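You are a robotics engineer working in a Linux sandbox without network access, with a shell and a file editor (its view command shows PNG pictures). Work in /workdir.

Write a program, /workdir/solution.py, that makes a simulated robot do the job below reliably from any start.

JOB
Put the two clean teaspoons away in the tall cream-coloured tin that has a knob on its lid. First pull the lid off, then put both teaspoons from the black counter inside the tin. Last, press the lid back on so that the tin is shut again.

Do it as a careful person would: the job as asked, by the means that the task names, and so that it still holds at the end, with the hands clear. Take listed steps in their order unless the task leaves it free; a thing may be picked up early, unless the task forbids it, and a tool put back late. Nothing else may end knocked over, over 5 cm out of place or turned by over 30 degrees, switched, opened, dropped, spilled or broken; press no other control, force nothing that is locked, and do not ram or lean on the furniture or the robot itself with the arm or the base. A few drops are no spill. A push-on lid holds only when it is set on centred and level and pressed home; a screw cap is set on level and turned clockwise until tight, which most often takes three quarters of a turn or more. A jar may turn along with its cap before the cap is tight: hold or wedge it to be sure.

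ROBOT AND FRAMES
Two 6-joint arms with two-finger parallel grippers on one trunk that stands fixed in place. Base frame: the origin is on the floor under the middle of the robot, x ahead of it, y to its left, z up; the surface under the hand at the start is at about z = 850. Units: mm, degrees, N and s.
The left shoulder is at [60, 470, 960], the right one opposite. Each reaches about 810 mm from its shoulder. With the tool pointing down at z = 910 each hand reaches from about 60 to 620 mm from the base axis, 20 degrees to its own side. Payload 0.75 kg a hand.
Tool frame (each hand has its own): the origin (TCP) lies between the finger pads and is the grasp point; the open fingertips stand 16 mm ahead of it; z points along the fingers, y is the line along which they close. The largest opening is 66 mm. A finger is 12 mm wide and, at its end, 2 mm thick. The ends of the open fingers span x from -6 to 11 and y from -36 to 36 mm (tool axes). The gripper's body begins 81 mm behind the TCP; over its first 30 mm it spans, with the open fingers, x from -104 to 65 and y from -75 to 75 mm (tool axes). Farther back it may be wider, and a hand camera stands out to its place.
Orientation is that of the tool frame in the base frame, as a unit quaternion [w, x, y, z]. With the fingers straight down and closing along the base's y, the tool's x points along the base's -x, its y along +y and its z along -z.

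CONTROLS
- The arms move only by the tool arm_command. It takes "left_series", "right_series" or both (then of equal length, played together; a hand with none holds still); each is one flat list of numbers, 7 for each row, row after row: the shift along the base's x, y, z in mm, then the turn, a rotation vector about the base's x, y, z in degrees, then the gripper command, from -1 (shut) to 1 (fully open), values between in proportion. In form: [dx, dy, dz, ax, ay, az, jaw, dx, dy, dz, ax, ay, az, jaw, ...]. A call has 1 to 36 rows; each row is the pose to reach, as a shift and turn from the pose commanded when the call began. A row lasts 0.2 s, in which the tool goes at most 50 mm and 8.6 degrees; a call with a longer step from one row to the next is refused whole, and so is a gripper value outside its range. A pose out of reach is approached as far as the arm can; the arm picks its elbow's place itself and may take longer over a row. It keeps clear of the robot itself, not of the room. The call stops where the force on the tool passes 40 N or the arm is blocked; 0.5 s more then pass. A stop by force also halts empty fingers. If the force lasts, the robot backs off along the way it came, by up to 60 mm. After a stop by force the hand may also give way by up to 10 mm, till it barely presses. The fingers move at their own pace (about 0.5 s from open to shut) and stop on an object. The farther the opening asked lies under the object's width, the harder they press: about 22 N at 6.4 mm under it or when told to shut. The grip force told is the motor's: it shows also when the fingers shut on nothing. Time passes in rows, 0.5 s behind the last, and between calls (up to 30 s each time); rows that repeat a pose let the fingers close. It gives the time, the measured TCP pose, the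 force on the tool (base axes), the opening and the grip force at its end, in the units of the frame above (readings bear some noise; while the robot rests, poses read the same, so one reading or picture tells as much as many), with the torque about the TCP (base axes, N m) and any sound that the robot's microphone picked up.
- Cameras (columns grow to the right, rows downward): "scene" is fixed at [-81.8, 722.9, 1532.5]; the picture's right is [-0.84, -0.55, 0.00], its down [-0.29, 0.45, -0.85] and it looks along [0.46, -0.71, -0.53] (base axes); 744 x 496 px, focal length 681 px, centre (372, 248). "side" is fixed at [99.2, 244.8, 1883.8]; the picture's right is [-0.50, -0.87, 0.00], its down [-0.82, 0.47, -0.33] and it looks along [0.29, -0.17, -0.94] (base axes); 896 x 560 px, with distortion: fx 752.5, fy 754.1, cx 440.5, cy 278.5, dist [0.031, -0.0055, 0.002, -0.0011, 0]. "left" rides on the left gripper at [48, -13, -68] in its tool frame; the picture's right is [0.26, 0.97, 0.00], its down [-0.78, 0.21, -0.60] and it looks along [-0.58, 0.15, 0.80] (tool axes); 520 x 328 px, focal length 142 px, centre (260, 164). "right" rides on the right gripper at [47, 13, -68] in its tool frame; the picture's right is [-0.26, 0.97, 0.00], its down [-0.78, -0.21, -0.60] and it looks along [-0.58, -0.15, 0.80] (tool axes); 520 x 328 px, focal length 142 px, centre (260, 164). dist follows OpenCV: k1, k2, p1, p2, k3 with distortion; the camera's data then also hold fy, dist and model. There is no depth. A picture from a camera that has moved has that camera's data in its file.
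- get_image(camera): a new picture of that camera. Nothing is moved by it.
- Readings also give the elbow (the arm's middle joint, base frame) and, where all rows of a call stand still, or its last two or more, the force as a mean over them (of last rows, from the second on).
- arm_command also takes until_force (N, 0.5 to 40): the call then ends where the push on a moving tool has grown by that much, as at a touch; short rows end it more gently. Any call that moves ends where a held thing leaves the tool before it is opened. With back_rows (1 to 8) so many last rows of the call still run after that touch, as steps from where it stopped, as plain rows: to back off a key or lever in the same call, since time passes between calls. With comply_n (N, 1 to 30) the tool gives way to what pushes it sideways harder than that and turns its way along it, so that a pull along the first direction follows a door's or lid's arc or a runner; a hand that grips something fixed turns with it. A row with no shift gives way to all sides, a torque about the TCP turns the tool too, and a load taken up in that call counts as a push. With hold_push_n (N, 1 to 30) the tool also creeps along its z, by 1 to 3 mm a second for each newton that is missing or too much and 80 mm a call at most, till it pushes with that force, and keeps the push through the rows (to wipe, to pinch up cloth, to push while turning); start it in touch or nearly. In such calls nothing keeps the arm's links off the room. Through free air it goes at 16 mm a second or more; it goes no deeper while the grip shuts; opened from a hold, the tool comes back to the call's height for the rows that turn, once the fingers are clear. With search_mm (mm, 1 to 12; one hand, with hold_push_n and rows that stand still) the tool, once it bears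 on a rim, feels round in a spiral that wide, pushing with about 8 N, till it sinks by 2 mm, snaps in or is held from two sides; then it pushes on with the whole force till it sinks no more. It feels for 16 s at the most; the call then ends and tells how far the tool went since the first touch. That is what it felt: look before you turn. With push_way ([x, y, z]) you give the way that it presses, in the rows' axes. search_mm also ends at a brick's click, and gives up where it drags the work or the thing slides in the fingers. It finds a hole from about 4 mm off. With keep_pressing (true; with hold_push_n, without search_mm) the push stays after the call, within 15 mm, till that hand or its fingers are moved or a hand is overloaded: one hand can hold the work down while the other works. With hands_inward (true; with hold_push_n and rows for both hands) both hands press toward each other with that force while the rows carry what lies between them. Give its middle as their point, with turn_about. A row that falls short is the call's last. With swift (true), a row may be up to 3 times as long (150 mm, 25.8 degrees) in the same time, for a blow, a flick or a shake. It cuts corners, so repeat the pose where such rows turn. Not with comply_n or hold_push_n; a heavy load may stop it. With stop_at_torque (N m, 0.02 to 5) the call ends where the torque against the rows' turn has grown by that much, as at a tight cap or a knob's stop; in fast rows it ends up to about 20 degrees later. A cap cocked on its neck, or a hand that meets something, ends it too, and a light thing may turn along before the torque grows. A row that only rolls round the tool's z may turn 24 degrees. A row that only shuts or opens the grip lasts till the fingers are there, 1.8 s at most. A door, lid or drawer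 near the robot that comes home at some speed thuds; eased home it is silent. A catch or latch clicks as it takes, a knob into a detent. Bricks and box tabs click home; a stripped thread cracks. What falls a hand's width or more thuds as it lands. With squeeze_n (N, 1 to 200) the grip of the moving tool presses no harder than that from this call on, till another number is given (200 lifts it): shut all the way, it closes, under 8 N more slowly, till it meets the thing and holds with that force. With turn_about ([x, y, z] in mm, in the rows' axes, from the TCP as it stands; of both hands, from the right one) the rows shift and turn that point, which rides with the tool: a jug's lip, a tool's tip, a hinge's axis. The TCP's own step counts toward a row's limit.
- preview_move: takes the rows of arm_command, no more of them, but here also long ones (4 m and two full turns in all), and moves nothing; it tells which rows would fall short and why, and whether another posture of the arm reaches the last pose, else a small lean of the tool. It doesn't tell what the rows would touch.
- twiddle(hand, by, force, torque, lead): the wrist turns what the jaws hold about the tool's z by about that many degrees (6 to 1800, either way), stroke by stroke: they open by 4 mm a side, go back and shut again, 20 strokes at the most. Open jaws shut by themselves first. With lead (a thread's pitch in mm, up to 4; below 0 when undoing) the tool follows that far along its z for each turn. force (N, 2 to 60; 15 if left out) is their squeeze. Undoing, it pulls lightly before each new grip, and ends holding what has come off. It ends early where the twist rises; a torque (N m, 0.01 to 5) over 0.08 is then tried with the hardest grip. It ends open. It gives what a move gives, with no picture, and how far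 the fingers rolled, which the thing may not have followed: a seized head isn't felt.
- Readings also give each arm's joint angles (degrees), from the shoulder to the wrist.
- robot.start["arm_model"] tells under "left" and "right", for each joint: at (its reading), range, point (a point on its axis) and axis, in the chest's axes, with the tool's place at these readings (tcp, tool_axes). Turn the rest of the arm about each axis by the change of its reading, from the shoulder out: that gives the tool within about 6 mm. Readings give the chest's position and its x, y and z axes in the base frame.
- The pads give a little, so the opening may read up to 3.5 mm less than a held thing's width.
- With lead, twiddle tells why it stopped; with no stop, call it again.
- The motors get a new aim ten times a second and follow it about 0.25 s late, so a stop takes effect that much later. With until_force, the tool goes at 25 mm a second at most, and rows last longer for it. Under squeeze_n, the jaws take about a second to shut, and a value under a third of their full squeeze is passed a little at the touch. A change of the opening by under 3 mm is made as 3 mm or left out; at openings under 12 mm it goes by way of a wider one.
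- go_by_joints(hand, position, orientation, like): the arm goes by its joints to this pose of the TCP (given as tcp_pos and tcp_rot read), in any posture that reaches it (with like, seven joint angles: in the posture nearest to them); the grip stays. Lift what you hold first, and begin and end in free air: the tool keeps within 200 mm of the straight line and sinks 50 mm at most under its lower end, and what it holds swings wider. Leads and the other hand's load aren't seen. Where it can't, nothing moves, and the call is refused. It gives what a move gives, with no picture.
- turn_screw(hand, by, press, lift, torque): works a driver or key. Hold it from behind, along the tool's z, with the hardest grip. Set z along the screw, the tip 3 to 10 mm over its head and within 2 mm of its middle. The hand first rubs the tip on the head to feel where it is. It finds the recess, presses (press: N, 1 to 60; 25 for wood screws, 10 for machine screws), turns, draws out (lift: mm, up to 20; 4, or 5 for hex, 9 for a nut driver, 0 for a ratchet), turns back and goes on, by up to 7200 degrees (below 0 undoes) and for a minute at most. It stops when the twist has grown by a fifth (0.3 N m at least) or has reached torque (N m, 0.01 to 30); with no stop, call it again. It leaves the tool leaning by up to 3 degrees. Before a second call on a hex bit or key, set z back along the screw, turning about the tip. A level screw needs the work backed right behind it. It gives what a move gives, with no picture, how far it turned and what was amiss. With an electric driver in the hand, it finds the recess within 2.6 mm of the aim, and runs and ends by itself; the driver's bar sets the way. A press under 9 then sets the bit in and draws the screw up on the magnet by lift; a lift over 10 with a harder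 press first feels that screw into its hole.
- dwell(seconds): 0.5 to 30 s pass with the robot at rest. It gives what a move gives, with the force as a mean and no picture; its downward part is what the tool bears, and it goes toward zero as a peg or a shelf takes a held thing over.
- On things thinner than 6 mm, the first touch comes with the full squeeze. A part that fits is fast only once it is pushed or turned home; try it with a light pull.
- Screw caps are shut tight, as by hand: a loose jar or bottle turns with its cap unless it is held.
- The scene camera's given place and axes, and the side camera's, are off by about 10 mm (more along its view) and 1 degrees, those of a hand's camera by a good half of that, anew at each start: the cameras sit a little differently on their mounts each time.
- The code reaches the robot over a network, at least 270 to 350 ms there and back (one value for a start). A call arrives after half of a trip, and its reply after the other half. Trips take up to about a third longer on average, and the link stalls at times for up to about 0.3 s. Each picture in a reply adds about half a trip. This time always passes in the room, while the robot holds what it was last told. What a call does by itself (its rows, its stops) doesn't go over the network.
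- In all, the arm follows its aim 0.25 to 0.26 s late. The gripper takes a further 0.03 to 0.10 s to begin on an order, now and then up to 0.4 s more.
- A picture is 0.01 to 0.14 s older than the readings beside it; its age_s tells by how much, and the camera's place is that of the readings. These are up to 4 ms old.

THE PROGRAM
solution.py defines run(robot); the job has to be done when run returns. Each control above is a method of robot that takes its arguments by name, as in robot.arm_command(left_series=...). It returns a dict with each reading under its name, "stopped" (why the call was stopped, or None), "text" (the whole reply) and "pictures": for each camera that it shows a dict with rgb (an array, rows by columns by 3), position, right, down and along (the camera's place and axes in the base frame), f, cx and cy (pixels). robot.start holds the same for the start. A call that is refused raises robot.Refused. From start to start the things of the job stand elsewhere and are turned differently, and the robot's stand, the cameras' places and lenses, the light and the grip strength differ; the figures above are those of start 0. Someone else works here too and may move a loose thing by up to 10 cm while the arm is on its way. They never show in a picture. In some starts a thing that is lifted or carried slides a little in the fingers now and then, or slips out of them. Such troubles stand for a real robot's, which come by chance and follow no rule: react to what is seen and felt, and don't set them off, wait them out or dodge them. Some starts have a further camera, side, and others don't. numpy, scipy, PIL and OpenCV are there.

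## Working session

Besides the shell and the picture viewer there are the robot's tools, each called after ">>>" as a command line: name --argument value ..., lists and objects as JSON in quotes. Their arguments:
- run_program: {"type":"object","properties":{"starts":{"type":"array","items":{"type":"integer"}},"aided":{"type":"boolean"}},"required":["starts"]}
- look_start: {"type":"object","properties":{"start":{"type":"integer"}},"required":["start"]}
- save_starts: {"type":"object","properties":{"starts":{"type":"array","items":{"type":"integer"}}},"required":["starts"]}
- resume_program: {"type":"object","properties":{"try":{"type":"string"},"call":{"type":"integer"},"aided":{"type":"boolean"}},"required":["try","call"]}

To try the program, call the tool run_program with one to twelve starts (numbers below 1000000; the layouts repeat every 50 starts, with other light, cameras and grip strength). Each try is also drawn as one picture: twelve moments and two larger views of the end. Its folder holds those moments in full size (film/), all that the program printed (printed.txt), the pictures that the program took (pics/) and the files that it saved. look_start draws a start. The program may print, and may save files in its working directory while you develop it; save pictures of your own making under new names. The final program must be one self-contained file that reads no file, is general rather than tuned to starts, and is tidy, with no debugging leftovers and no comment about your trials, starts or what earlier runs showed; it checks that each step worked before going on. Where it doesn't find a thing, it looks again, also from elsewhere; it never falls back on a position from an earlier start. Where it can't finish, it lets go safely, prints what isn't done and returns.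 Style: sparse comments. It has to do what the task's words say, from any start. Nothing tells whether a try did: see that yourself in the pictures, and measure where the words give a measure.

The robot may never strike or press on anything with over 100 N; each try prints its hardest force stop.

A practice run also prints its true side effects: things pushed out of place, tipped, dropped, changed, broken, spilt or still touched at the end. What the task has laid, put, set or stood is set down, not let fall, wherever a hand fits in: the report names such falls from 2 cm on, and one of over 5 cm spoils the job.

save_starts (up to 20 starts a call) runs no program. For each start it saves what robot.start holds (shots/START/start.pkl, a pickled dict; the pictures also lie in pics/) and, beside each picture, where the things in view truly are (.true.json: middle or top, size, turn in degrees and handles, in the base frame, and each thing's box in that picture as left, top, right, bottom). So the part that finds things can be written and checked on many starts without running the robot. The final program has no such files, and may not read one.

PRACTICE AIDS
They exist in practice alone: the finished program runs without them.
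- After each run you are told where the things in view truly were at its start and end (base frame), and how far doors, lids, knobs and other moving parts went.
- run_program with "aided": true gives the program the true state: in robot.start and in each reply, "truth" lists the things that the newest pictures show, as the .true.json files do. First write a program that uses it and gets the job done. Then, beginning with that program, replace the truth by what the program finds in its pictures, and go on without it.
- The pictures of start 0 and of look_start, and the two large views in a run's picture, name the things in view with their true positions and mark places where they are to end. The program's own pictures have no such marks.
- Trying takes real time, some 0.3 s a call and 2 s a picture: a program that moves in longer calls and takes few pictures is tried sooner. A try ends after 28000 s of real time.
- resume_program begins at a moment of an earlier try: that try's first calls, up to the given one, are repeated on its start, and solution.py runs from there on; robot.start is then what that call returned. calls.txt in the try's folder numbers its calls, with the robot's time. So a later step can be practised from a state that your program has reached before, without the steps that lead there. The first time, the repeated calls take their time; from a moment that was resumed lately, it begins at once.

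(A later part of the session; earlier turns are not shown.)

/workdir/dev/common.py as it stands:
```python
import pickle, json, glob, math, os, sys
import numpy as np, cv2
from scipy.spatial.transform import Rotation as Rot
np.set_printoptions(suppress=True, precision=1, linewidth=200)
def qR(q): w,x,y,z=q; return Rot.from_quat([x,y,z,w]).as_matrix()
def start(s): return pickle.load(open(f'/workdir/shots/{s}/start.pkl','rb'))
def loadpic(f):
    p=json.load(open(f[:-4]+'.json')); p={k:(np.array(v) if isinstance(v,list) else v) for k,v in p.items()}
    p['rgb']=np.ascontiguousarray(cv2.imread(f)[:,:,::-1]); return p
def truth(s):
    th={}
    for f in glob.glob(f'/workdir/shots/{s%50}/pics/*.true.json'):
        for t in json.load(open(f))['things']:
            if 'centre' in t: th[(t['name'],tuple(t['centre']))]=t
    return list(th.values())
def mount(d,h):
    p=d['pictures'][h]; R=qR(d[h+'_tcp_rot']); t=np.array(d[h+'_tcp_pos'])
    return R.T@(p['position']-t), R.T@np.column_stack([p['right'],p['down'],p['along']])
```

```bash
cd /workdir && cat src/c_view.py src/e_eye.py
```

```text
def sample(image, uv):
    """Bilinear values of an image at pixel places (column, row)."""
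    if image.ndim == 3:
        return np.stack([sample(image[..., k], uv) for k in range(image.shape[2])], -1)
    return ndimage.map_coordinates(image, [uv[..., 1], uv[..., 0]], order=1, mode="nearest")


def ramp(value, low, high):
    return np.clip((value - low) / (high - low), 0.0, 1.0)


def grid(*ranges):
    return np.stack(np.meshgrid(*ranges, indexing="ij"), -1)


def disc(radius):
    return cv2.getStructuringElement(cv2.MORPH_ELLIPSE, (2 * radius + 1,) * 2)


class View:
    """A picture with its camera, and colours told relative to the black counter."""

    def __init__(self, picture, pose=None):
        given = np.array(picture["position"], float), np.column_stack([picture[k] for k in ("right", "down", "along")])
        self.position, self.axes = pose or given
        self.focal = np.array([picture["f"], picture.get("fy", picture["f"])], float)
        self.centre = np.array([picture["cx"], picture["cy"]], float) - 0.5
        self.dist = picture.get("dist")
        self.rgb = cv2.GaussianBlur(np.asarray(picture["rgb"], np.float32), (0, 0), 0.6) + 4.0
        self.size = np.array(self.rgb.shape[1::-1])
        self.hidden = np.zeros(self.rgb.shape[:2], np.uint8)
        self.fillings = {}
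        self.name, self.tool = None, None  # the camera, and the pose of the hand that carries it

    def unskew(self, change):
        p, axes = self.tool
        swing = axes @ change @ axes.T
        self.position, self.axes, self.tool = p + swing @ (self.position - p), swing @ self.axes, (p, axes @ change)

    def align(self, seen, known):
        """Shifts the camera across its line of sight, so that a thing is seen at its known place."""
        ray = unit(seen - self.position)
        self.position = self.position + np.cross(ray, np.cross(known - seen, ray))

    def project(self, points):
        local = (points - self.position) @ self.axes
        xy = local[..., :2] / np.maximum(local[..., 2:], 1.0)
        if self.dist is not None:
            k1, k2, p1, p2, k3 = self.dist
            x, y = xy[..., 0], xy[..., 1]
            r2 = np.minimum(x * x + y * y, 1.5)
            gain = 1 + r2 * (k1 + r2 * (k2 + r2 * k3))
            xy = np.stack([x * gain + 2 * p1 * x * y + p2 * (r2 + 2 * x * x),
                           y * gain + 2 * p2 * x * y + p1 * (r2 + 2 * y * y)], -1)
        return self.centre + self.focal * xy

    def ground(self, uv, height):
        """Where the rays through pixels meet a level plane; far away for those that miss it."""
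        xy = (uv - self.centre) / self.focal
        rays = np.concatenate([xy, np.ones_like(xy[..., :1])], -1) @ self.axes.T
        return self.position + rays * (height - self.position[2]) / np.minimum(rays[..., 2:], -1e-3)

    def pixel(self, point):
        """Width of a pixel at a place."""
        return max((point - self.position) @ self.axes[:, 2], 20.0) / self.focal[0]

    def filled(self, radius):
        """Brightness with dark streaks filled in, such as polished steel shows."""
        if radius not in self.fillings:
            self.fillings[radius] = cv2.morphologyEx(self.bright, cv2.MORPH_CLOSE, disc(radius))
        return self.fillings[radius]

    def shows(self, uv):
        inside = ((uv > 1) & (uv < self.size - 2)).all(-1)
        cell = np.clip(np.rint(uv), 0, self.size - 1).astype(int)
        return inside & (self.hidden[cell[..., 1], cell[..., 0]] == 0)

    def paint(self, mask, points, value=1):
        """Fills the outline of a convex set of points, cut off just ahead of the camera."""
        depth = (points - self.position) @ self.axes[:, 2] - 3.0
        ahead, behind = points[depth > 0], points[depth <= 0]
        if len(ahead):
            part = depth[depth > 0][:, None] / (depth[depth > 0][:, None] - depth[depth <= 0])
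            cuts = ahead[:, None] + part[..., None] * (behind - ahead[:, None])
            uv = np.clip(self.project(np.vstack([ahead, cuts.reshape(-1, 3)])), -3e4, 3e4)
            cv2.fillConvexPoly(mask, cv2.convexHull(np.rint(uv).astype(np.int32)), value)

    def balance(self, fallback=None):
        """Takes the counter's colour as the neutral dark; then maps brightness and hues."""
        uv = grid(np.arange(3.0, self.size[0], 6), np.arange(3.0, self.size[1], 6)).reshape(-1, 2)
        spots = self.ground(uv, COUNTER)
        uv = uv[self.shows(uv) & (np.abs(spots[:, 0] - 590) < 220) & (np.abs(spots[:, 1]) < 650)]
        self.neutral = fallback
        if len(uv) > 200 or fallback is None:
            colours = sample(self.rgb, uv) if len(uv) else self.rgb.reshape(-1, 3)
            level = colours.mean(1)
            self.neutral = np.median(colours[level <= 1.7 * np.percentile(level, 15)], axis=0)
        relative = cv2.GaussianBlur(self.rgb, (0, 0), 0.7) / self.neutral
        self.bright = (self.rgb / self.neutral).mean(2)
        self.warm = np.log(relative[..., 0] / relative[..., 2])
        self.green = 0.5 * np.log(relative[..., 1] ** 2 / (relative[..., 0] * relative[..., 2]))
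        self.maps = {
            "cream": ramp(self.bright, 1.35, 2.0) * ramp(self.warm, 0.03, 0.1) * ramp(self.warm, 0.5, 0.36),
            "wood": ramp(self.warm, 0.3, 0.55) * ramp(self.bright, 0.5, 0.8),
        }
        return self


def revolve(profile, lift=0.0):
    """Points of a convex body of revolution from (radius, height) pairs."""
    angles = np.radians(np.arange(0, 360, 5.0))
    return np.vstack([np.column_stack([r * np.cos(angles), r * np.sin(angles), np.full(len(angles), z + lift)])
                      for r, z in profile])


BODY = [(48.0, 0.0), (51.5, 2.0), (53.0, 6.0), (53.0, TIN_HEIGHT)]
CAP = [(56.0, 0.0), (55.3, 14.0), (54.0, 17.0), (51.0, 19.5), (45.0, 22.0), (35.0, 24.0), (20.0, 25.5), (5.0, 26.0)]
STEM = [(4.5, 27.0), (4.5, 34.0)]
KNOB = [(5.0, 34.0), (9.0, 36.5), (10.0, 39.0), (9.0, 42.0), (5.0, 44.0)]


def lid_parts(lift=0.0):
    return [("cream", revolve(CAP, lift)), ("wood", revolve(STEM, lift)), ("wood", revolve(KNOB, lift))]


# Shapes are lists of coloured convex parts, later ones in front. A tin's origin is the middle of its rim.
LID = lid_parts()
TIN = [("cream", revolve(BODY, -TIN_HEIGHT))]
SHUT_TIN = TIN + lid_parts(LID_SHUT - RIM)
OPEN_TIN = TIN + [("dark", revolve([(TIN_RADIUS - 1.0, 0.0)]))]


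class Round:
    """Pose of a body of revolution, fitted to its outline in a view."""

    def __init__(self, shape, origin, axis=UP):
        self.shape, self.origin, self.axis = shape, np.array(origin, float), unit(np.array(axis, float))
        self.match, self.support = 0.0, 0

    def frame(self):
        first = unit(np.cross([0.0, 1.0, 0.0], self.axis))
        return np.column_stack([first, np.cross(self.axis, first), self.axis])

    def parts(self):
        frame = self.frame()
        return [(colour, self.origin + points @ frame.T) for colour, points in self.shape]

    def outline(self, view):
        """Visible borders of the coloured parts: their points, outward normals and colours."""
        borders, hulls = [], []
        for colour, points in self.parts():
            points = points[(points - view.position) @ view.axes[:, 2] > 8.0]
            if len(points) < 3:
                continue
            uv = view.project(points)
            order = cv2.convexHull(uv.astype(np.float32), returnPoints=False).ravel()
            edges = uv[np.roll(order, -1)] - uv[order]
            lengths = np.linalg.norm(edges, axis=1) + 1e-9
            normals = edges[:, ::-1] * [1.0, -1.0] / lengths[:, None]
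            ends = np.cumsum(lengths)
            stations = np.arange(0.0, ends[-1], max(2.0, ends[-1] / 160))
            edge = np.searchsorted(ends, stations)
            depth = (points - view.position) @ view.axes[:, 2]
            a, b = order[edge], np.roll(order, -1)[edge]
            part = 1 - (ends[edge] - stations) / lengths[edge]
            part = part * depth[a] / (part * depth[a] + (1 - part) * depth[b])
            borders.append((points[a] + part[:, None] * (points[b] - points[a]), normals[edge]))
            hulls.append((colour, normals, (normals * uv[order]).sum(1)))
        if not borders:
            return np.zeros((0, 3)), np.zeros((0, 2)), np.zeros(0, str)
        points, normals = (np.vstack(column) for column in zip(*borders))
        uv = view.project(points)
        sides = []
        for offset in (-0.3, 0.3, -3.0):
            colours = np.full(len(uv), "", "U5")
            for colour, hull_normals, limits in hulls:
                colours[((uv + offset * normals) @ hull_normals.T <= limits).all(1)] = colour
            sides.append(colours)
        inner, outer, deep = sides
        mouth = (inner == "dark") & (outer == "cream")
        normals = np.where(mouth[:, None], -normals, normals)
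        colours = np.where(mouth, outer, inner)
        wide = np.where(mouth, self._covered(hulls[0], uv - 4.0 * normals), deep != "dark")
        keep = (inner != outer) & (colours != "dark") & wide & view.shows(uv + 2 * normals) & view.shows(uv - 2 * normals)
        return points[keep], normals[keep], colours[keep]

    @staticmethod
    def _covered(hull, uv):
        return (uv @ hull[1].T <= hull[2]).all(1)

    @staticmethod
    def _edges(view, uv, normals, colours, reach):
        """Offset along each normal to where its colour ends, and how plain that step is."""
        step = max(0.25, reach / 12)
        half = max(4, int(0.5 * reach / step))
        offsets = np.arange(-reach / step - half, reach / step + half + 0.5) * step
        places = uv[:, None] + normals[:, None] * offsets[:, None]
        values = np.zeros(places.shape[:2])
        for colour, image in view.maps.items():
            values[colours == colour] = sample(image, places[colours == colour])
        total = np.cumsum(values, axis=1)
        middle = offsets[half:-half] + step / 2
        fall = (2 * total[:, half:-half] - total[:, :-2 * half] - total[:, 2 * half:]) / half
        fall = fall * view.shows(places[:, half:-half] + normals[:, None] * half * step / 2)
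        strength = fall.max(1)
        if reach <= 3:
            rgb = sample(view.rgb, places)
            fall = np.linalg.norm(rgb[:, :-2 * half] - rgb[:, 2 * half:], axis=2) * (fall > 0.15 * strength[:, None])
            middle = middle - step / 2
        weight = np.maximum(fall - 0.8 * fall.max(1, keepdims=True), 0) + 1e-9
        return (weight * middle).sum(1) / weight.sum(1), strength

    def fit(self, view, slack, rise=12.0, lean=4.0):
        """Refines the pose, thought good to slack sideways, rise in height and lean in degrees."""
        origin, frame = self.origin.copy(), self.frame()
        prior = np.diag(1.0 / np.array([slack, slack, rise, lean, lean]) ** 2)
        state = np.zeros(5)
        first = min(36.0, 1.5 * slack * view.focal[0] / max(np.linalg.norm(origin - view.position) - 30, 50.0))
        for reach in np.maximum(first * np.array([1, 1, 0.7, 0.5, 0.35, 0.2, 0, 0, 0]), [4] * 6 + [2.5] * 3):
            points, normals, colours = self.outline(view)
            self.match, self.support = 0.0, len(points)
            if len(points) < 12:
                break
            uv = view.project(points)
            offsets, strength = self._edges(view, uv, normals, colours, reach)
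            nudges = [*np.eye(3), *(math.radians(1) * np.cross(frame[:, k], points - self.origin) for k in (0, 1))]
            jacobian = np.column_stack([((view.project(points + 0.1 * d) - uv) * normals).sum(1) * 10 for d in nudges])
            change, spread = np.zeros(5), max(0.6, reach / 4)
            for _ in range(6):
                weights = ramp(strength, 0.1, 0.4) / (1 + ((offsets - jacobian @ change) / spread) ** 2) / (4 * spread ** 2)
                normal = jacobian.T @ (jacobian * weights[:, None]) + prior
                change = np.linalg.solve(normal, jacobian.T @ (weights * offsets) - prior @ state)
            state += change
            self.origin, self.axis = origin + state[:3], turn(frame[:, :2] @ state[3:]) @ frame[:, 2]
            self.match = float(np.mean((strength > 0.15) & (np.abs(offsets - jacobian @ change) < 1.3)))
            self.residual = (offsets - jacobian @ change, strength, points, normals, colours)  #D
        return self

    def cover(self, view):
        """The share of the cream surface that the view shows, and how much of that is cream there."""
        mask = np.zeros_like(view.hidden)
        for colour, points in self.parts():
            view.paint(mask, points, int(colour == "cream"))
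        seen = (mask > 0) & (view.hidden == 0)
        if not seen.any():
            return 0.0, 0.0
        whole = view.project(np.vstack([points for _, points in self.parts()]))
        return float(view.shows(whole).mean()), float(view.maps["cream"][seen].mean())

    def fits(self, view):
        return self.match > 0.55 and self.support > 40 and self.cover(view)[1] > 0.45


def find_round(view, shapes, height):
    """The best fit of one of the shapes, standing with its origin at that height, to the view's cream patches."""
    mask = cv2.morphologyEx(((view.maps["cream"] > 0.4) & (view.hidden == 0)).astype(np.uint8), cv2.MORPH_OPEN,
                            np.ones((3, 3), np.uint8))
    _, _, stats, centres = cv2.connectedComponentsWithStats(mask)
    fits = []
    for shape in shapes:
        middle = height + shape[0][1][:, 2].min() / 2 + shape[0][1][:, 2].max() / 2
        for area, centre in zip(stats[1:, cv2.CC_STAT_AREA], view.ground(centres[1:], middle)):
            if 300 < centre[0] < 850 and abs(centre[1]) < 700 and 1500 < area * view.pixel(centre) ** 2 < 60000:
                found = Round(shape, at_height(centre, height)).fit(view, 40.0)
                found = Round(shape, at_height(view.ground(view.project(found.origin), height), height)).fit(view, 15.0)
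                if found.fits(view) and found.cover(view)[0] > 0.5 and abs(found.origin[2] - height) < 45:
                    fits.append(found)
    return max(fits, key=lambda found: found.match ** 3 * found.support, default=None)


def box(xs, ys, zs):
    return grid(xs, ys, zs).reshape(-1, 3).astype(float)


def finger_hull(opening, side):
    points = np.vstack([box([-2, 9], [-0.5, 2.5], [16.5]), box([-12, 15], [1.5, 15], [-10]),
                        box([-23, 22], [4, 45], [-42]), box([-36, 27], [6, 52], [-81])])
    return (points + [0.0, opening / 2, 0.0]) * [1.0, side, 1.0]


# Convex blocks of the hand behind its fingers, in the tool frame.
HAND_BLOCKS = [box([-42, 42], [-75, 75], [-81, -118]), box([30, 65], [-30, 30], [-66, -105]),
               box([-108, -40], [-28, 28], [-96, -160]), box([-45, 45], [-45, 45], [-118, -235])]
BALL = unit(np.delete(box(*[[-1, 0, 1]] * 3), 13, axis=0))


def finger_edges(opening):
    """Points on the fingers' edges as the hand's camera sees them, and each edge's direction."""
    points, directions = [], []
    for side in (1.0, -1.0):
        def place(*p):
            return (np.array(p) + [0.0, opening / 2, 0.0]) * [1.0, side, 1.0]

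        outer, front, back = place(8.15, 1.69, 16.0), place(8.22, 0.25, 16.0), place(-1.32, 0.06, 15.47)
        for start, end, parts in ((outer + [4.62, 9.68 * side, -22.0], outer, np.linspace(0.0, 0.9, 10)),
                                  (front, back, np.linspace(0.25, 0.75, 4)),
                                  (back, back + [-16.2, 4.5 * side, -45.0], np.linspace(0.06, 1.0, 14))):
            points.append(start + parts[:, None] * (end - start))
            directions.append(np.tile(side * unit(end - start), (len(parts), 1)))
    return np.vstack(points), np.vstack(directions)


class Eyes:
    """Takes pictures; knows where the hands' cameras really sit and what the robot hides."""

    def __init__(self, link, arms):
        self.link, self.arms = link, arms
        pictures = link.readings["pictures"]
        self.fixed = [name for name in ("scene", "side") if name in pictures]
        self.neutral, self.mounts = {}, {}
        for arm in arms:
            view = View(pictures[arm.side])
            self.mounts[arm.side] = arm.axes.T @ (view.position - arm.p), arm.axes.T @ view.axes

    def picture(self, name):
        return self.link.call("get_image", camera=name)["pictures"][name]

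    def look(self, name, picture=None):  #D
    #F def look(self, name):
        picture = picture or self.picture(name)  #D
        #F picture = self.picture(name)
        record(self, name, picture)  #D
        pose = None
        for arm in self.arms:
            if arm.side == name:
                pose = arm.p + arm.axes @ self.mounts[name][0], arm.axes @ self.mounts[name][1]
        view = View(picture, pose)
        view.name = name
        view.tool = next(((arm.p, arm.axes) for arm in self.arms if arm.side == name), None)
        for arm in self.arms:
            parts = [finger_hull(arm.width, side) for side in (1, -1)]
            if arm.side != name:
                parts = [part + 14.0 * np.sign(part - part.mean(0)) for part in parts + HAND_BLOCKS]
            for part in parts:
                view.paint(view.hidden, arm.p + part @ arm.axes.T)
            if arm.side != name:
                joints = [arm.shoulder - 110 * UP, arm.shoulder, *arm.chain.links(arm.p, arm.axes)]
                for ends in zip(joints, joints[1:]):
                    view.paint(view.hidden, np.vstack([end + 62 * BALL for end in ends]))
        view.hidden = cv2.dilate(view.hidden, np.ones((3, 3), np.uint8))
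        view.balance(self.neutral.get(name))
        self.neutral[name] = view.neutral
        return view

    def calibrate(self, arm):
        """Fits the camera's mount to the edges of the fingers, seen against the wall at three openings."""
        shots = []
        for opening in (23.0, 43.0, MAX_OPENING):
            arm.grip(opening)
            picture = self.picture(arm.side)
            view = View(picture)
            shots.append((view, view.rgb.max(2), *finger_edges(arm.width)))
        position, axes = self.mounts[arm.side]

        def mount(state):
            return position + axes @ state[:3], axes @ turn(state[3:])

        def edges(shot, state):
            view, _, points, directions = shot
            view.position, view.axes = mount(state)
            uv = view.project(points)
            along = unit(view.project(points + 0.1 * directions) - uv)
            return uv, along[:, ::-1] * [-1.0, 1.0]

        def contrast(state):
            total = 0.0
            for shot in shots[::2]:
                uv, normals = edges(shot, state)
                total += np.clip(sample(shot[1], uv + 3 * normals) - sample(shot[1], uv - 3 * normals), -40, 40).mean()
            return total

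        shifts = grid(np.arange(-14.0, 15, 2), np.arange(-14.0, 15, 2), np.arange(-24.0, 25, 3), [0], [0], [0])
        state = max(shifts.reshape(-1, 6), key=contrast)
        prior = np.diag(0.25 / np.array([8.0, 8.0, 16.0, 0.9, 0.9, 0.9]) ** 2)
        for reach in (8, 6, 5, 4, 3, 2, 2):
            rows, offsets, plain = [], [], []
            for shot in shots:
                uv, normals = edges(shot, state)
                steps = np.arange(-reach - 1, reach + 1.01, 0.25)
                values = sample(shot[1], uv[:, None] + normals[:, None] * steps[:, None])
                rise = values[:, 8:] - values[:, :-8]
                weight = np.maximum(rise - 0.7 * rise.max(1, keepdims=True), 0) + 1e-9
                offsets.append(weight @ steps[4:-4] / weight.sum(1))
                plain.append(rise.max(1) > 20)
                rows.append(np.column_stack([((edges(shot, state + 0.01 * e)[0] - uv) * normals).sum(1) * 100
                                             for e in np.eye(6)]))
            rows, offsets, plain = np.vstack(rows), np.concatenate(offsets), np.concatenate(plain)
            change = np.zeros(6)
            for _ in range(5):
                weights = plain / (1 + ((offsets - rows @ change) / (reach / 6)) ** 2)
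                change = np.linalg.solve(rows.T @ (rows * weights[:, None]) + prior,
                                         rows.T @ (weights * offsets) - prior @ state)
            state = state + change
        match = np.mean(plain & (np.abs(offsets - rows @ change) < 0.7))
        log("calibrate", arm.side, state, round(match, 2))  #D
        if match > 0.55:
            self.mounts[arm.side] = mount(state)
        return match > 0.55


def hand_skew(sightings):
    """The turn from a hand's axes as read to its true ones that makes its views of the upright tin agree."""
    def misfit(state):
        skew, errors = turn(state[:3]), [state[:3] / 4]
        for view, tin in sightings:
            p, axes = view.tool
            change = axes @ skew @ axes.T
            ray = change @ (tin.origin - view.position)
            error = p + change @ (tin.origin - p) - at_height(state[3:], RIM)
            along = error @ unit(ray)
            errors += [(error - along * unit(ray)) / 3, [along / (0.03 * np.linalg.norm(ray))],
                       np.degrees((change @ tin.axis)[:2]) / 2.5]
        return np.concatenate(errors)

    if not sightings:
        raise Failure("a hand's camera does not see the tin")
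    return turn(least_squares(misfit, [0.0, 0.0, 0.0, *sightings[0][1].origin[:2]], loss="soft_l1").x[:3])
```

```bash
cd /workdir && cat src/g_plan.py src/f_room.py
```

```text
@dataclass(frozen=True)
class Grasp:
    """How to pinch a spoon: how far from the handle's end, which end leads, and the fingers' lean toward that end."""

    station: float
    bowl_first: bool
    lean: float

    def poses(self, middles, yaws):
        """The tool's poses, with the fingertips on the counter, for spoons that lie so."""
        axes = tool_axes(180 * self.bowl_first, -self.lean)
        p = [self.station - SPOON_LENGTH / 2, 0.0, 0.0] - at_height(axes @ (FINGERTIP - [0.1 * self.lean, 0.0, 0.0]), 0.0)
        p[2] = -(finger_hull(0.0, 1)[:4] @ axes[2]).min()
        turns = turn(np.multiply.outer(yaws, UP))
        return middles + turns @ p, turns @ axes

    def pose(self, spoon):
        return self.poses(spoon.middle, spoon.yaw)

    def load(self):
        """The held spoon's spine in the tool frame, the leading end first."""
        spoon = Spoon(np.zeros(3), 0.0)
        p, axes = self.pose(spoon)
        return ((spoon.spine() - p) @ axes)[::-1 if self.bowl_first else 1]

    @property
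    def release(self):
        """The opening through which the trailing end can slide."""
        return 22.0 if self.bowl_first else 44.0

    @property
    def cost(self):
        return 0.2 * abs(self.lean) + 0.5 * abs(self.station - 50) + 25 * (self.station < 45)


GRASPS = [Grasp(*values) for values in itertools.product((45, 56, 68, 78, 87), (True, False),
                                                         (-36, -30, -24, -12, 0, 12, 24, 30, 36))]
GRASPS.append(Grasp(38, True, 36))  # reaches farthest, but has little to pinch


@dataclass
class Drop:
    """A straight way into the tin: the tool's places at its two ends, from the middle of the rim."""

    entry: np.ndarray
    end: np.ndarray
    axes: np.ndarray
    cost: float


@dataclass
class Pick:
    """The next move of a spoon: into the tin, or to a stage on the counter from which it can go in."""

    cost: float
    arm: Arm
    grasp: Grasp
    stage: Spoon = None


@dataclass
class Carry:
    """A hold on the lid's knob: the fingers' tilt, and how far they are swung aside at its spot on the counter."""

    cost: float
    arm: Arm
    tilt: float
    swing: float
    spot: np.ndarray


def knob_pose(arm, knob, tilt, swing=0.0):
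    axes = tool_axes(arm.azimuth(knob) + swing, tilt)
    return knob - axes @ [3.0, 0.0, 2.0 + 0.12 * max(48 - tilt, 0)], axes


def over(arm, p, rise):
    """A place over another; a high one lies a little toward the shoulder, to stay in reach."""
    return p + rise * UP - 0.5 * max(rise - 35, 0) * heading(arm.azimuth(p))


def tightness(gap):
    return np.where(gap > 3, 2 * np.maximum(26 - gap, 0) + 6 * np.maximum(12 - gap, 0), np.inf)


def squeeze(gap):
    return tightness(gap) + np.maximum(48 - gap, 0)


class Planner:
    """Finds poses and ways that the arms reach without touching anything."""

    DETOUR = 55.0

    def __init__(self, arms, eyes, room):
        self.arms, self.eyes, self.room = arms, eyes, room
        self.misses = []  # grasps that have failed

    def other(self, arm):
        return self.arms[arm is self.arms[0]]

    def arm_gap(self, arm, points):
        """Distance from the other arm."""
        other = self.other(arm)
        elbow, wrist = other.chain.links(other.p, other.axes)
        return np.minimum(rod_gap(points, elbow, wrist) - 55, rod_gap(points, wrist, other.p - 50 * other.axes[:, 2]) - 90)

    def gaps(self, arm, p, axes):
        """For tool poses: how near the forearm, the hand and its load each come to each kind of obstacle."""
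        elbow, wrist = arm.chain.links(p, axes)
        gaps = [self.room.gap(0.3 * elbow + 0.7 * wrist) - 40]
        for part in (HAND, np.vstack([finger_points(arm.opening), arm.load])):
            points = placed(part, p, axes)
            gaps += [gap.min(-1) for gap in (self.room.clutter_gap(points), self.room.tin_gap(points),
                                             points[..., 2] - COUNTER, self.arm_gap(arm, points))]
        return np.stack(gaps, -1)

    def crowded(self, arm, p, axes):
        """Whether the other arm is near the way to a pose."""
        places, turns = arm.chain.forward(np.linspace(arm.q, arm.chain.inverse(p, axes), 8)[1:])
        points = placed(np.vstack([HAND, arm.load]), np.array([places, places + 80 * UP]), turns)
        return self.arm_gap(arm, points).min() < 20

    @staticmethod
    def raised(arm, q, height):
        """A posture lifted to a height: straight up if that is in reach, else back toward the shoulder."""
        p, axes = arm.chain.forward(q)
        rise = max(height - p[2], 0.0)
        for back in (0.0, 0.25, 0.5):
            place = p + rise * (UP - back * heading(arm.azimuth(p)))
            if arm.chain.reaches(place, axes, reserve=1.0):
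                return arm.chain.inverse(place, axes)
        return np.clip(q + rise * np.array([0, -0.1, 0, 0, 0.1, 0]), Chain.LOWEST - Chain.RESERVE, Chain.HIGHEST + Chain.RESERVE)

    def route(self, arm, p, axes, pace):
        """Postures from the present one to a pose, over an arch as high as needed."""
        start, goal, routes = arm.q, arm.chain.inverse(p, axes), []
        for height in (0, *range(960, 1300, 30)):
            corners = np.vstack([start, self.raised(arm, start, height), self.raised(arm, goal, height), goal])
            lengths = np.append(0, np.cumsum(np.abs(np.diff(corners, axis=0) / [1, 1, 1.4, 1.8, 1.8, 1.8]).max(1) + 1e-6))
            parts = np.linspace(0, 1, math.ceil(1.3 * lengths[-1] / pace) + 2)
            parts -= 0.42 * np.sin(2 * np.pi * parts) / (2 * np.pi)
            path = np.column_stack([np.interp(parts * lengths[-1], lengths, column) for column in corners.T])
            places, turns = arm.chain.forward(path)
            gaps = self.gaps(arm, places, turns)
            needed = [gaps[end] - 5 + 0.25 * np.linalg.norm(places - places[end], axis=1)[:, None] for end in (0, -1)]
            spare = (gaps - np.minimum(28, np.minimum(*needed))).min()
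            if spare >= 0:
                return path[1:]
            routes.append((spare, path[1:]))
        spare, path = max(routes, key=lambda route: route[0] - 0.05 * len(route[1]))
        log("  tight route", spare, self.gaps(arm, *arm.chain.forward(path)).min(0).clip(max=99).round().tolist())  #D
        if spare < -18:
            raise Failure(f"no free way for the {arm.side} hand")
        return path

    def vantage(self, arm, target, swing=0.0, nearest=235):
        """A pose from which the hand's camera sees a place just past the fingertips."""
        azimuth = arm.azimuth(target) + swing
        for distance, dip in itertools.product(range(nearest, 600, 20), (44, 36, 52, 28, 62)):
            axes = tool_axes(azimuth, 80 - dip)
            camera = target - distance * tool_axes(azimuth, 90 - dip)[:, 2]
            p = camera - axes @ self.eyes.mounts[arm.side][0]
            if arm.chain.reaches(p, axes) and self.gaps(arm, p, axes).min() > 35:
                return p, axes
        raise Failure(f"the {arm.side} hand finds no place to look from")

    def carry(self, spots, costs=0.0):
        """The best way to take the lid between the tin and one of these spots, which have costs of their own."""
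        tin, carries = self.room.tin, []
        for arm, tilt, swing in itertools.product(self.arms, (36, 48, 54, 60), range(-45, 46, 15)):
            if not arm.chain.reaches(*knob_pose(arm, at_height(tin, LID_SHUT + KNOB_RISE + 42), tilt)):
                continue
            p, axes = knob_pose(arm, spots + KNOB_RISE * UP, tilt, swing)
            places = np.array([p, p + 70 * UP, p - 70 * axes[..., 2] + 10 * UP, p + 20 * heading(arm.azimuth(p))])
            usable = arm.chain.reaches(places, axes).all(0)
            points = placed(HAND[::3], places[:3, usable], axes[usable])
            gap = np.minimum(self.room.clutter_gap(points), post_gap(points, tin, TIN_RADIUS, RIM)).min((0, 2))
            total = np.full(len(spots), np.inf)
            total[usable] = squeeze(gap)
            total += costs + 0.15 * abs(swing) + 1.5 * abs(tilt - 48) + 0.3 * max(flat_distance(arm.shoulder, tin) - 660, 0)
            carries.append(Carry(total.min(), arm, tilt, swing, spots[total.argmin()]))
        best = min(carries, key=lambda carry: carry.cost, default=None)
        if best is None or best.cost == np.inf:
            raise Failure("there is no way to carry the lid")
        return best

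    def lid_removal(self, spoons):
        """The carry to a bare place near the tin, but out of the way of the spoons."""
        tin, spots = self.room.tin, self.room.spots(3)
        spots = spots[self.room.bare(spots) > 68]
        if not len(spots):
            raise Failure("there is no free place for the lid")
        front = min([tin[0]] + [spoon.middle[0] + 60 for spoon in spoons])
        shaft = revolve([(LID_RADIUS, rise) for rise in (20.0, 55.0, 90.0)])
        costs = squeeze(self.room.gap(spots[:, None] + shaft).min(1)) + 0.1 * flat_distance(spots, tin)
        costs += 0.5 * np.maximum(100 - self.room.bare(spots), 0) + np.maximum(front - spots[:, 0], 0)
        for spoon in spoons:
            costs += np.maximum(190 - flat_distance(spots, spoon.middle), 0)
        return self.carry(spots, costs)

    def grasp_costs(self, arm, grasp, middles, yaws):
        """How poor a grasp is for each of these spoons; infinite where it or the way down to it is barred."""
        p, axes = grasp.poses(middles, yaws)
        places = np.array([over(arm, p, rise) for rise in (-12, 0, 35, 70, 100)])
        usable = arm.chain.reaches(places, axes).all(0)
        places, axes = places[1:, usable], axes[usable]
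        fingers = placed(finger_points(SPOON_OPENING), places, axes)
        near = np.where(fingers[..., 2] > COUNTER + 50, self.room.gap(fingers), self.room.tin_gap(fingers))
        hand = placed(HAND, places, axes)
        near = np.minimum(near.min(-1), np.minimum(self.room.gap(hand), hand[..., 2] - COUNTER).min(-1))
        costs = np.full(len(p), np.inf)
        costs[usable] = tightness(near.min(0))
        return costs + grasp.cost + 40 * self.misses.count(grasp)

    def drop(self, arm, grasp):
        """The way into the tin that lets the spoon go low, and so slanted that it settles under the rim."""
        tin, load = self.room.tin, grasp.load()
        spine = load[0] - load[-1]
        slant, foot, height, back, swing = grid([-32, -25, -18, *range(18, 54, 7)], np.arange(0.0, 29, 7),
                                                np.arange(35.0, 106, 7), [0.0, 0.35, 0.7, 1.0],
                                                [-17, -8, 0, 8, 17]).reshape(-1, 5).T
        foot = foot * np.sign(slant)
        mouth = foot - back * np.tan(np.radians(slant)) * (TIN_HEIGHT + 18 - height)
        turns = turn((arm.azimuth(tin) + swing)[:, None] * UP)
        pitch = math.degrees(math.atan2(spine[2], spine[0])) - slant
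        ahead, axes = turns[..., 0], turns @ turn(pitch[:, None] * heading(90)) @ tool_axes(0, 90)
        end = foot[:, None] * ahead + (height - TIN_HEIGHT)[:, None] * UP - axes @ load[0]
        entry = mouth[:, None] * ahead + 18 * UP - axes @ load[0]
        weight = np.linalg.norm((end + axes @ load[5 if grasp.bowl_first else 9])[:, :2], axis=1)
        cost = (0.6 * height + 0.7 * np.abs(mouth) + 1.5 * np.maximum(21 - np.abs(foot), 0) + 0.3 * np.abs(swing)
                + 2 * np.maximum(weight - 20, 0) + 25 * (not grasp.bowl_first))
        ends = tin + np.array([entry, end])
        usable = (np.abs(mouth) < 28) & (weight < 40) & arm.chain.reaches(ends, axes, reserve=0.8).all(0)
        ends, axes = ends[:, usable], axes[usable]
        gap = self.room.tin_gap(placed(np.vstack([finger_points(grasp.release), load]), ends[1], axes), hollow=True).min(1)
        stretch = np.maximum(Chain.LOWEST - arm.chain.inverse(ends, axes), 0).max((0, 2))
        cost = cost[usable] + 3 * np.maximum(19 - gap, 0) + 7 * stretch
        for k in sorted(np.flatnonzero(gap > 11), key=lambda k: cost[k]):
            if self.room.gap(placed(HAND, np.linspace(*ends[:, k], 3), axes[k])).min() > 12:
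                return Drop(*(ends[:, k] - tin), axes[k], cost[k])
        return None

    def pick(self, spoon, others, detour=True):
        """The cheapest way to get a spoon into the tin, at once or after laying it down elsewhere."""
        drops = {(arm, grasp): drop.cost for arm in self.arms for grasp in GRASPS
                 if grasp.lean >= 0 and (drop := self.drop(arm, grasp))}
        here = {(arm, grasp): self.grasp_costs(arm, grasp, spoon.middle[None], [spoon.yaw])[0]
                for arm in self.arms for grasp in GRASPS}
        picks = [Pick(here[key] + cost, *key) for key, cost in drops.items()]
        if detour and drops and min(pick.cost for pick in picks) > min(drops.values()) + self.DETOUR:
            picks += self.detours(spoon, others, here, drops)
        best = min(picks, key=lambda pick: pick.cost, default=None)
        if best is None or best.cost == np.inf:
            raise Failure("there is no way to get a teaspoon into the tin")
        return best

    def stages(self, spoon, others):
        """Middles and yaws at which the spoon could lie on the counter."""
        spots = self.room.spots(4)
        spots = spots[np.linalg.norm(spots - spoon.middle, axis=1) < 450]
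        middles, yaws = np.repeat(spots, 18, axis=0), np.tile(np.arange(0.0, 360, 20), len(spots))
        spines = placed(Spoon(np.zeros(3), 0.0).spine()[::2], middles, turn(yaws[:, None] * UP))
        vacated = rod_gap(spines, spoon.place(0), spoon.place(SPOON_LENGTH)) < 55
        free = (vacated | (self.room.bare(spines) > 28)) & (self.room.gap(spines + 40 * UP) > 22)
        for other in others:
            free &= rod_gap(spines, other.place(0), other.place(SPOON_LENGTH)) > 70
        return middles[free.all(1)], yaws[free.all(1)]

    def detours(self, spoon, others, here, drops):
        middles, yaws = self.stages(spoon, others)
        onward = np.full(len(yaws), np.inf)
        for arm in self.arms:
            for key in sorted((key for key in drops if key[0] is arm), key=lambda key: drops[key] + key[1].cost)[:5]:
                onward = np.minimum(onward, self.grasp_costs(*key, middles, yaws) + drops[key])
        middles, yaws, onward = (column[np.isfinite(onward)] for column in (middles, yaws, onward))
        onward += self.DETOUR + 0.03 * np.linalg.norm(middles - spoon.middle, axis=1)
        picks = []
        for key in sorted(here, key=here.get)[:14] if len(onward) else []:
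            costs = here[key] + self.grasp_costs(*key, middles, yaws) - key[1].cost + onward
            picks.append(Pick(costs.min(), *key, Spoon(middles[costs.argmin()], yaws[costs.argmin()])))
        return picks
def surface(corners, spacing=16.0):
    """Points all over the faces of a box."""
    low, high = corners.min(0), corners.max(0)
    points = box(*(np.linspace(a, b, math.ceil((b - a) / spacing) + 1) for a, b in zip(low, high)))
    return points[((points == low) | (points == high)).any(1)]


HAND = np.vstack([surface(block) for block in HAND_BLOCKS])


def finger_points(opening):
    rings = np.stack([finger_hull(opening, side).reshape(4, 4, 3) for side in (1, -1)])
    parts = np.linspace(0.0, 1.0, 4)[:, None, None, None, None]
    return ((1 - parts) * rings[:, :-1] + parts * rings[:, 1:]).reshape(-1, 3)


def placed(points, p, axes):
    """Points of the tool frame in the base frame, for one pose or many."""
    return p[..., None, :] + points @ np.swapaxes(axes, -1, -2)


def post_gap(points, centre, radius, top, hollow=False):
    """Distance from a cylinder that stands on the counter; below zero inside it."""
    out, above = flat_distance(points, centre) - radius, points[..., 2] - top
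    out = np.abs(out) if hollow else out
    return np.hypot(np.maximum(out, 0), np.maximum(above, 0)) + np.minimum(np.maximum(out, above), 0)


def rod_gap(points, a, b):
    part = np.clip((points - a) @ (b - a) / ((b - a) @ (b - a)), 0, 1)
    return np.linalg.norm(points - a - part[..., None] * (b - a), axis=-1)


class Room:
    """What is in the way: the tin, its lid, and all space through which no view has seen bare counter."""

    CELL = 8.0

    def __init__(self):
        self.cells = grid(np.arange(272.0, 900, self.CELL), np.arange(-800.0, 801, self.CELL),
                          np.arange(COUNTER + 4, COUNTER + 165, self.CELL))
        self.seen, self.empty = np.zeros((2, *self.cells.shape[:3]), bool)
        self.space = np.zeros(self.cells.shape[:2])  # radius of bare counter that one view showed about each place
        self.distance = None
        self.tin = None
        self.lid = None  # its lower edge's middle, while it is not in a hand

    @staticmethod
    def things(view):
        """The pixels that are brighter, more coloured or more speckled than the counter."""
        def solid(mask):
            mask = cv2.morphologyEx(mask.astype(np.uint8) | view.hidden, cv2.MORPH_CLOSE, disc(6))
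            _, patches, stats, _ = cv2.connectedComponentsWithStats(1 - mask)
            return mask | (stats[patches, cv2.CC_STAT_AREA] < 1200)

        plain = (view.bright > 1.7) | (np.abs(view.warm) > 0.3) | (np.abs(view.green) > 0.12)
        plain = cv2.morphologyEx(plain.astype(np.uint8), cv2.MORPH_OPEN, disc(1))
        level = np.log(view.bright)
        grain = ndimage.median_filter(np.abs(cv2.GaussianBlur(level, (0, 0), 0.7) - cv2.GaussianBlur(level, (0, 0), 2.0)), 9)
        speckled = grain > 2.4 * np.median(grain[(view.hidden == 0) & (np.abs(level) < 0.27)])
        speckled = cv2.morphologyEx(speckled.astype(np.uint8), cv2.MORPH_OPEN, disc(2))
        return cv2.dilate(solid(plain), disc(2)) | cv2.erode(solid(plain | speckled), disc(2))

    def carve(self, view):
        thing = self.things(view)
        uv = view.project(self.cells)
        shown = view.shows(uv) & (np.linalg.norm(self.cells - view.position, axis=-1) < 4.2 * view.focal[0])
        cell = np.rint(uv[shown]).astype(int)
        empty = np.zeros_like(shown)
        empty[shown] = thing[cell[:, 1], cell[:, 0]] == 0
        self.seen |= shown & (view.tool is not None)
        self.empty |= empty
        self.space = np.maximum(self.space, self.CELL * ndimage.distance_transform_edt(np.pad(empty[..., 0], 1))[1:-1, 1:-1])
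        self.distance = None

    def forget(self, centre, radius):
        self.empty[flat_distance(self.cells[:, :, 0], centre) < radius] = True
        self.distance = None

    def clutter(self):
        """Cells of the things that stand up from the counter, with what overhangs their foot."""
        doubtful = self.seen & ~self.empty
        filled = np.logical_and.accumulate(doubtful, axis=2)
        filled &= ndimage.binary_opening(filled[..., 3], np.ones((2, 2)))[..., None]
        return ndimage.binary_dilation(filled, np.ones((3, 3, 1)), iterations=2, mask=doubtful)

    def spots(self, stride):
        return self.cells[::stride, ::stride, 0].reshape(-1, 3) - 4 * UP

    def nearest_cell(self, points):
        inside = np.clip(np.nan_to_num(points), self.cells[0, 0, 0], self.cells[-1, -1, -1])
        index = np.rint((inside - self.cells[0, 0, 0]) / self.CELL).astype(int)
        return tuple(np.moveaxis(index, -1, 0)), np.linalg.norm(points - inside, axis=-1)

    def bare(self, points):
        """Radius of bare counter about places on it."""
        return np.minimum(self.space[self.nearest_cell(points)[0][:2]], self.tin_gap(points))

    def clutter_gap(self, points):
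        if self.distance is None:
            clutter = self.clutter()
            self.distance = self.CELL * np.where(clutter, 0.5 - ndimage.distance_transform_edt(clutter),
                                                 ndimage.distance_transform_edt(~clutter) - 0.5)
        cell, beyond = self.nearest_cell(points)
        return np.where(beyond > 0, np.hypot(np.maximum(self.distance[cell], 0), beyond), self.distance[cell])

    def tin_gap(self, points, hollow=False):
        """Distance from the tin and from its lid."""
        gap = np.full(points.shape[:-1], np.inf)
        if self.tin is not None:
            gap = post_gap(points, self.tin, TIN_RADIUS, RIM, hollow)
        if self.lid is not None:
            gap = np.minimum(gap, post_gap(points, self.lid, LID_RADIUS, self.lid[2] + 24))
            gap = np.minimum(gap, post_gap(points, self.lid, 10.0, self.lid[2] + 44))
        return gap

    def gap(self, points):
        return np.minimum(self.clutter_gap(points), self.tin_gap(points))
```

```bash
cd /workdir && cat dev/vs.py dev/load.py dev/sum.sh dev/lg.sh; grep -n -B3 -A3 "view 64 " runs/031_start144/dbg.txt | cut -c1-220; python3 dev/vs.py 031_start144 2 2 62 63 64 69
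```

```text
# usage: vs.py run cols scale n1 n2 ...  (masked views)
exec(open('/workdir/dev/load.py').read())
run=glob.glob(f'/workdir/runs/{sys.argv[1]}*')[0]; ims=[]
for n in sys.argv[4:]:
    v=replay(glob.glob(f'{run}/v{int(n):03d}_*.pkl')[0])[1]; im=masked(v) if not os.environ.get('RAW') else draw(v,[])
    k=float(sys.argv[3])*520/im.shape[1]; im=cv2.resize(im,None,fx=k,fy=k,interpolation=cv2.INTER_AREA if k<1 else cv2.INTER_CUBIC); cv2.putText(im,n,(4,16),0,.55,(255,255,0),1); ims.append(im)
mont(ims,int(sys.argv[2]),'/workdir/tmp/s.png')
import os, sys, glob, json, pickle
_cwd=os.getcwd(); os.chdir('/workdir/tmp')
for _f in sorted(glob.glob('/workdir/src/[a-z]_*.py')):
    exec(compile(open(_f).read(),_f,'exec'),globals())
    if _f.endswith('a_head.py'): exec(open('/workdir/src/dbg.py').read(),globals())
os.chdir(_cwd)
sys.path[:0]=['/workdir','/workdir/dev']
from common import start, loadpic, truth, qR
from mont import mont
def draw(view, pts, col=(255,0,0), im=None, k=1, g=0.7):
    if im is None: im=cv2.resize((255*np.clip((view.rgb-4)/255,0,1)**g).astype(np.uint8),None,fx=k,fy=k,interpolation=cv2.INTER_CUBIC)
    if len(pts):
        for p in (view.project(pts)+.5)*k-.5:
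            if np.abs(p).max()<5000: cv2.circle(im,(int(round(p[0])),int(round(p[1]))),0 if k<2 else 1,col,-1)
    return im
def replay(f):
    """Eyes, View for a recorded picture."""
    name, picture, r, mounts, neutral, count = pickle.load(open(f,'rb'))
    class Rb: start=dict(r, pictures={'left':picture,'right':picture})
    L=Link(Rb); arms=[Arm(L,s) for s in('left','right')]; E=Eyes(L,arms); E.mounts=mounts; E.neutral=neutral
    if isinstance(count,tuple):
        for a,k in zip(arms,count[1]): a.unskew(k)
    global record; record=lambda *a:None
    v=E.look(name,picture); v.name=name; v.truth=r.get('truth'); v.file=f
    return E,v
def views(run): return [replay(f)[1] for f in sorted(glob.glob(f'/workdir/runs/{run}/v*.pkl'))]
def masked(v,k=1):
    im=draw(v,[],k=1); c,_=cv2.findContours(v.hidden,cv2.RETR_LIST,cv2.CHAIN_APPROX_SIMPLE); cv2.drawContours(im,c,-1,(0,255,255),1); return cv2.resize(im,None,fx=k,fy=k,interpolation=cv2.INTER_AREA)
#!/bin/bash
# usage: sum.sh run  -> key lines of each start
for d in /workdir/runs/$1*; do echo "== $(basename $d)"; grep -h "${2:-^detour\|^carry\|TROUBLE\|LIDERR\|held spoon\|^stow\|!!\|tight}" $d/dbg.txt | sed 's/array(//g; s/  */ /g; s/\[ /[/g; s/Grasp(station=//; s/bowl_first=//; s/lean=//; s/held spoon \[[^]]*\]//; s/(the readings are.*//; s/None//g; s/near,side,up//; s/\(\.[0-9]\)[0-9]\+/\1/g' | cut -c1-130; done
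#!/bin/bash
# usage: lg.sh run from-pattern n
f=$(ls -d /workdir/runs/$1*|head -1)/dbg.txt
sed 's/ e=\[.*//; s/array(//g; s/  */ /g; s/\[ /[/g; s/ t=[0-9.]*//' $f | { if [ -z "$F" ]; then sed 's/ F=\[[^]]*\]//'; else cat; fi; } | grep -v "^ view" | cut -c1-170 | sed -n "/$2/,\$p" | head -${3:-60}
240-    = tea [627.  -72.3 983.4] [ 0.9 -0.3] 0.93 120 ('err', array([ 1. ,  3.7, -1.1]), 0)
241-  view 63 left [201]
242-[202] r travel t=383.4 p=[ 602.6  -89.1 1052.1] err=[-0.4  1.4 -1.1] tilt=53.9 F=[-17.7, -14.3, -4.5] w=65.7 e=[-0.15, -0.35, 0.85, -0.23, 1.12, 0.16]
243:  view 64 right [203]
244-    = tea [626.1 -74.4 985. ] [0. 0.] 0.0 36 ('err', array([0.1, 1.6, 0.5]), 0)
245-TROUBLE close_tin the tin is not where it was
246-[204] l grip t=385.1 p=[ 506.7   57.6 1103.4] err=None tilt=44.0 F=[-11.4, 12.3, -5.8] w=65.9 e=[0.07, 0.56, 0.39, 0.22, 0.36, -0.1]
```

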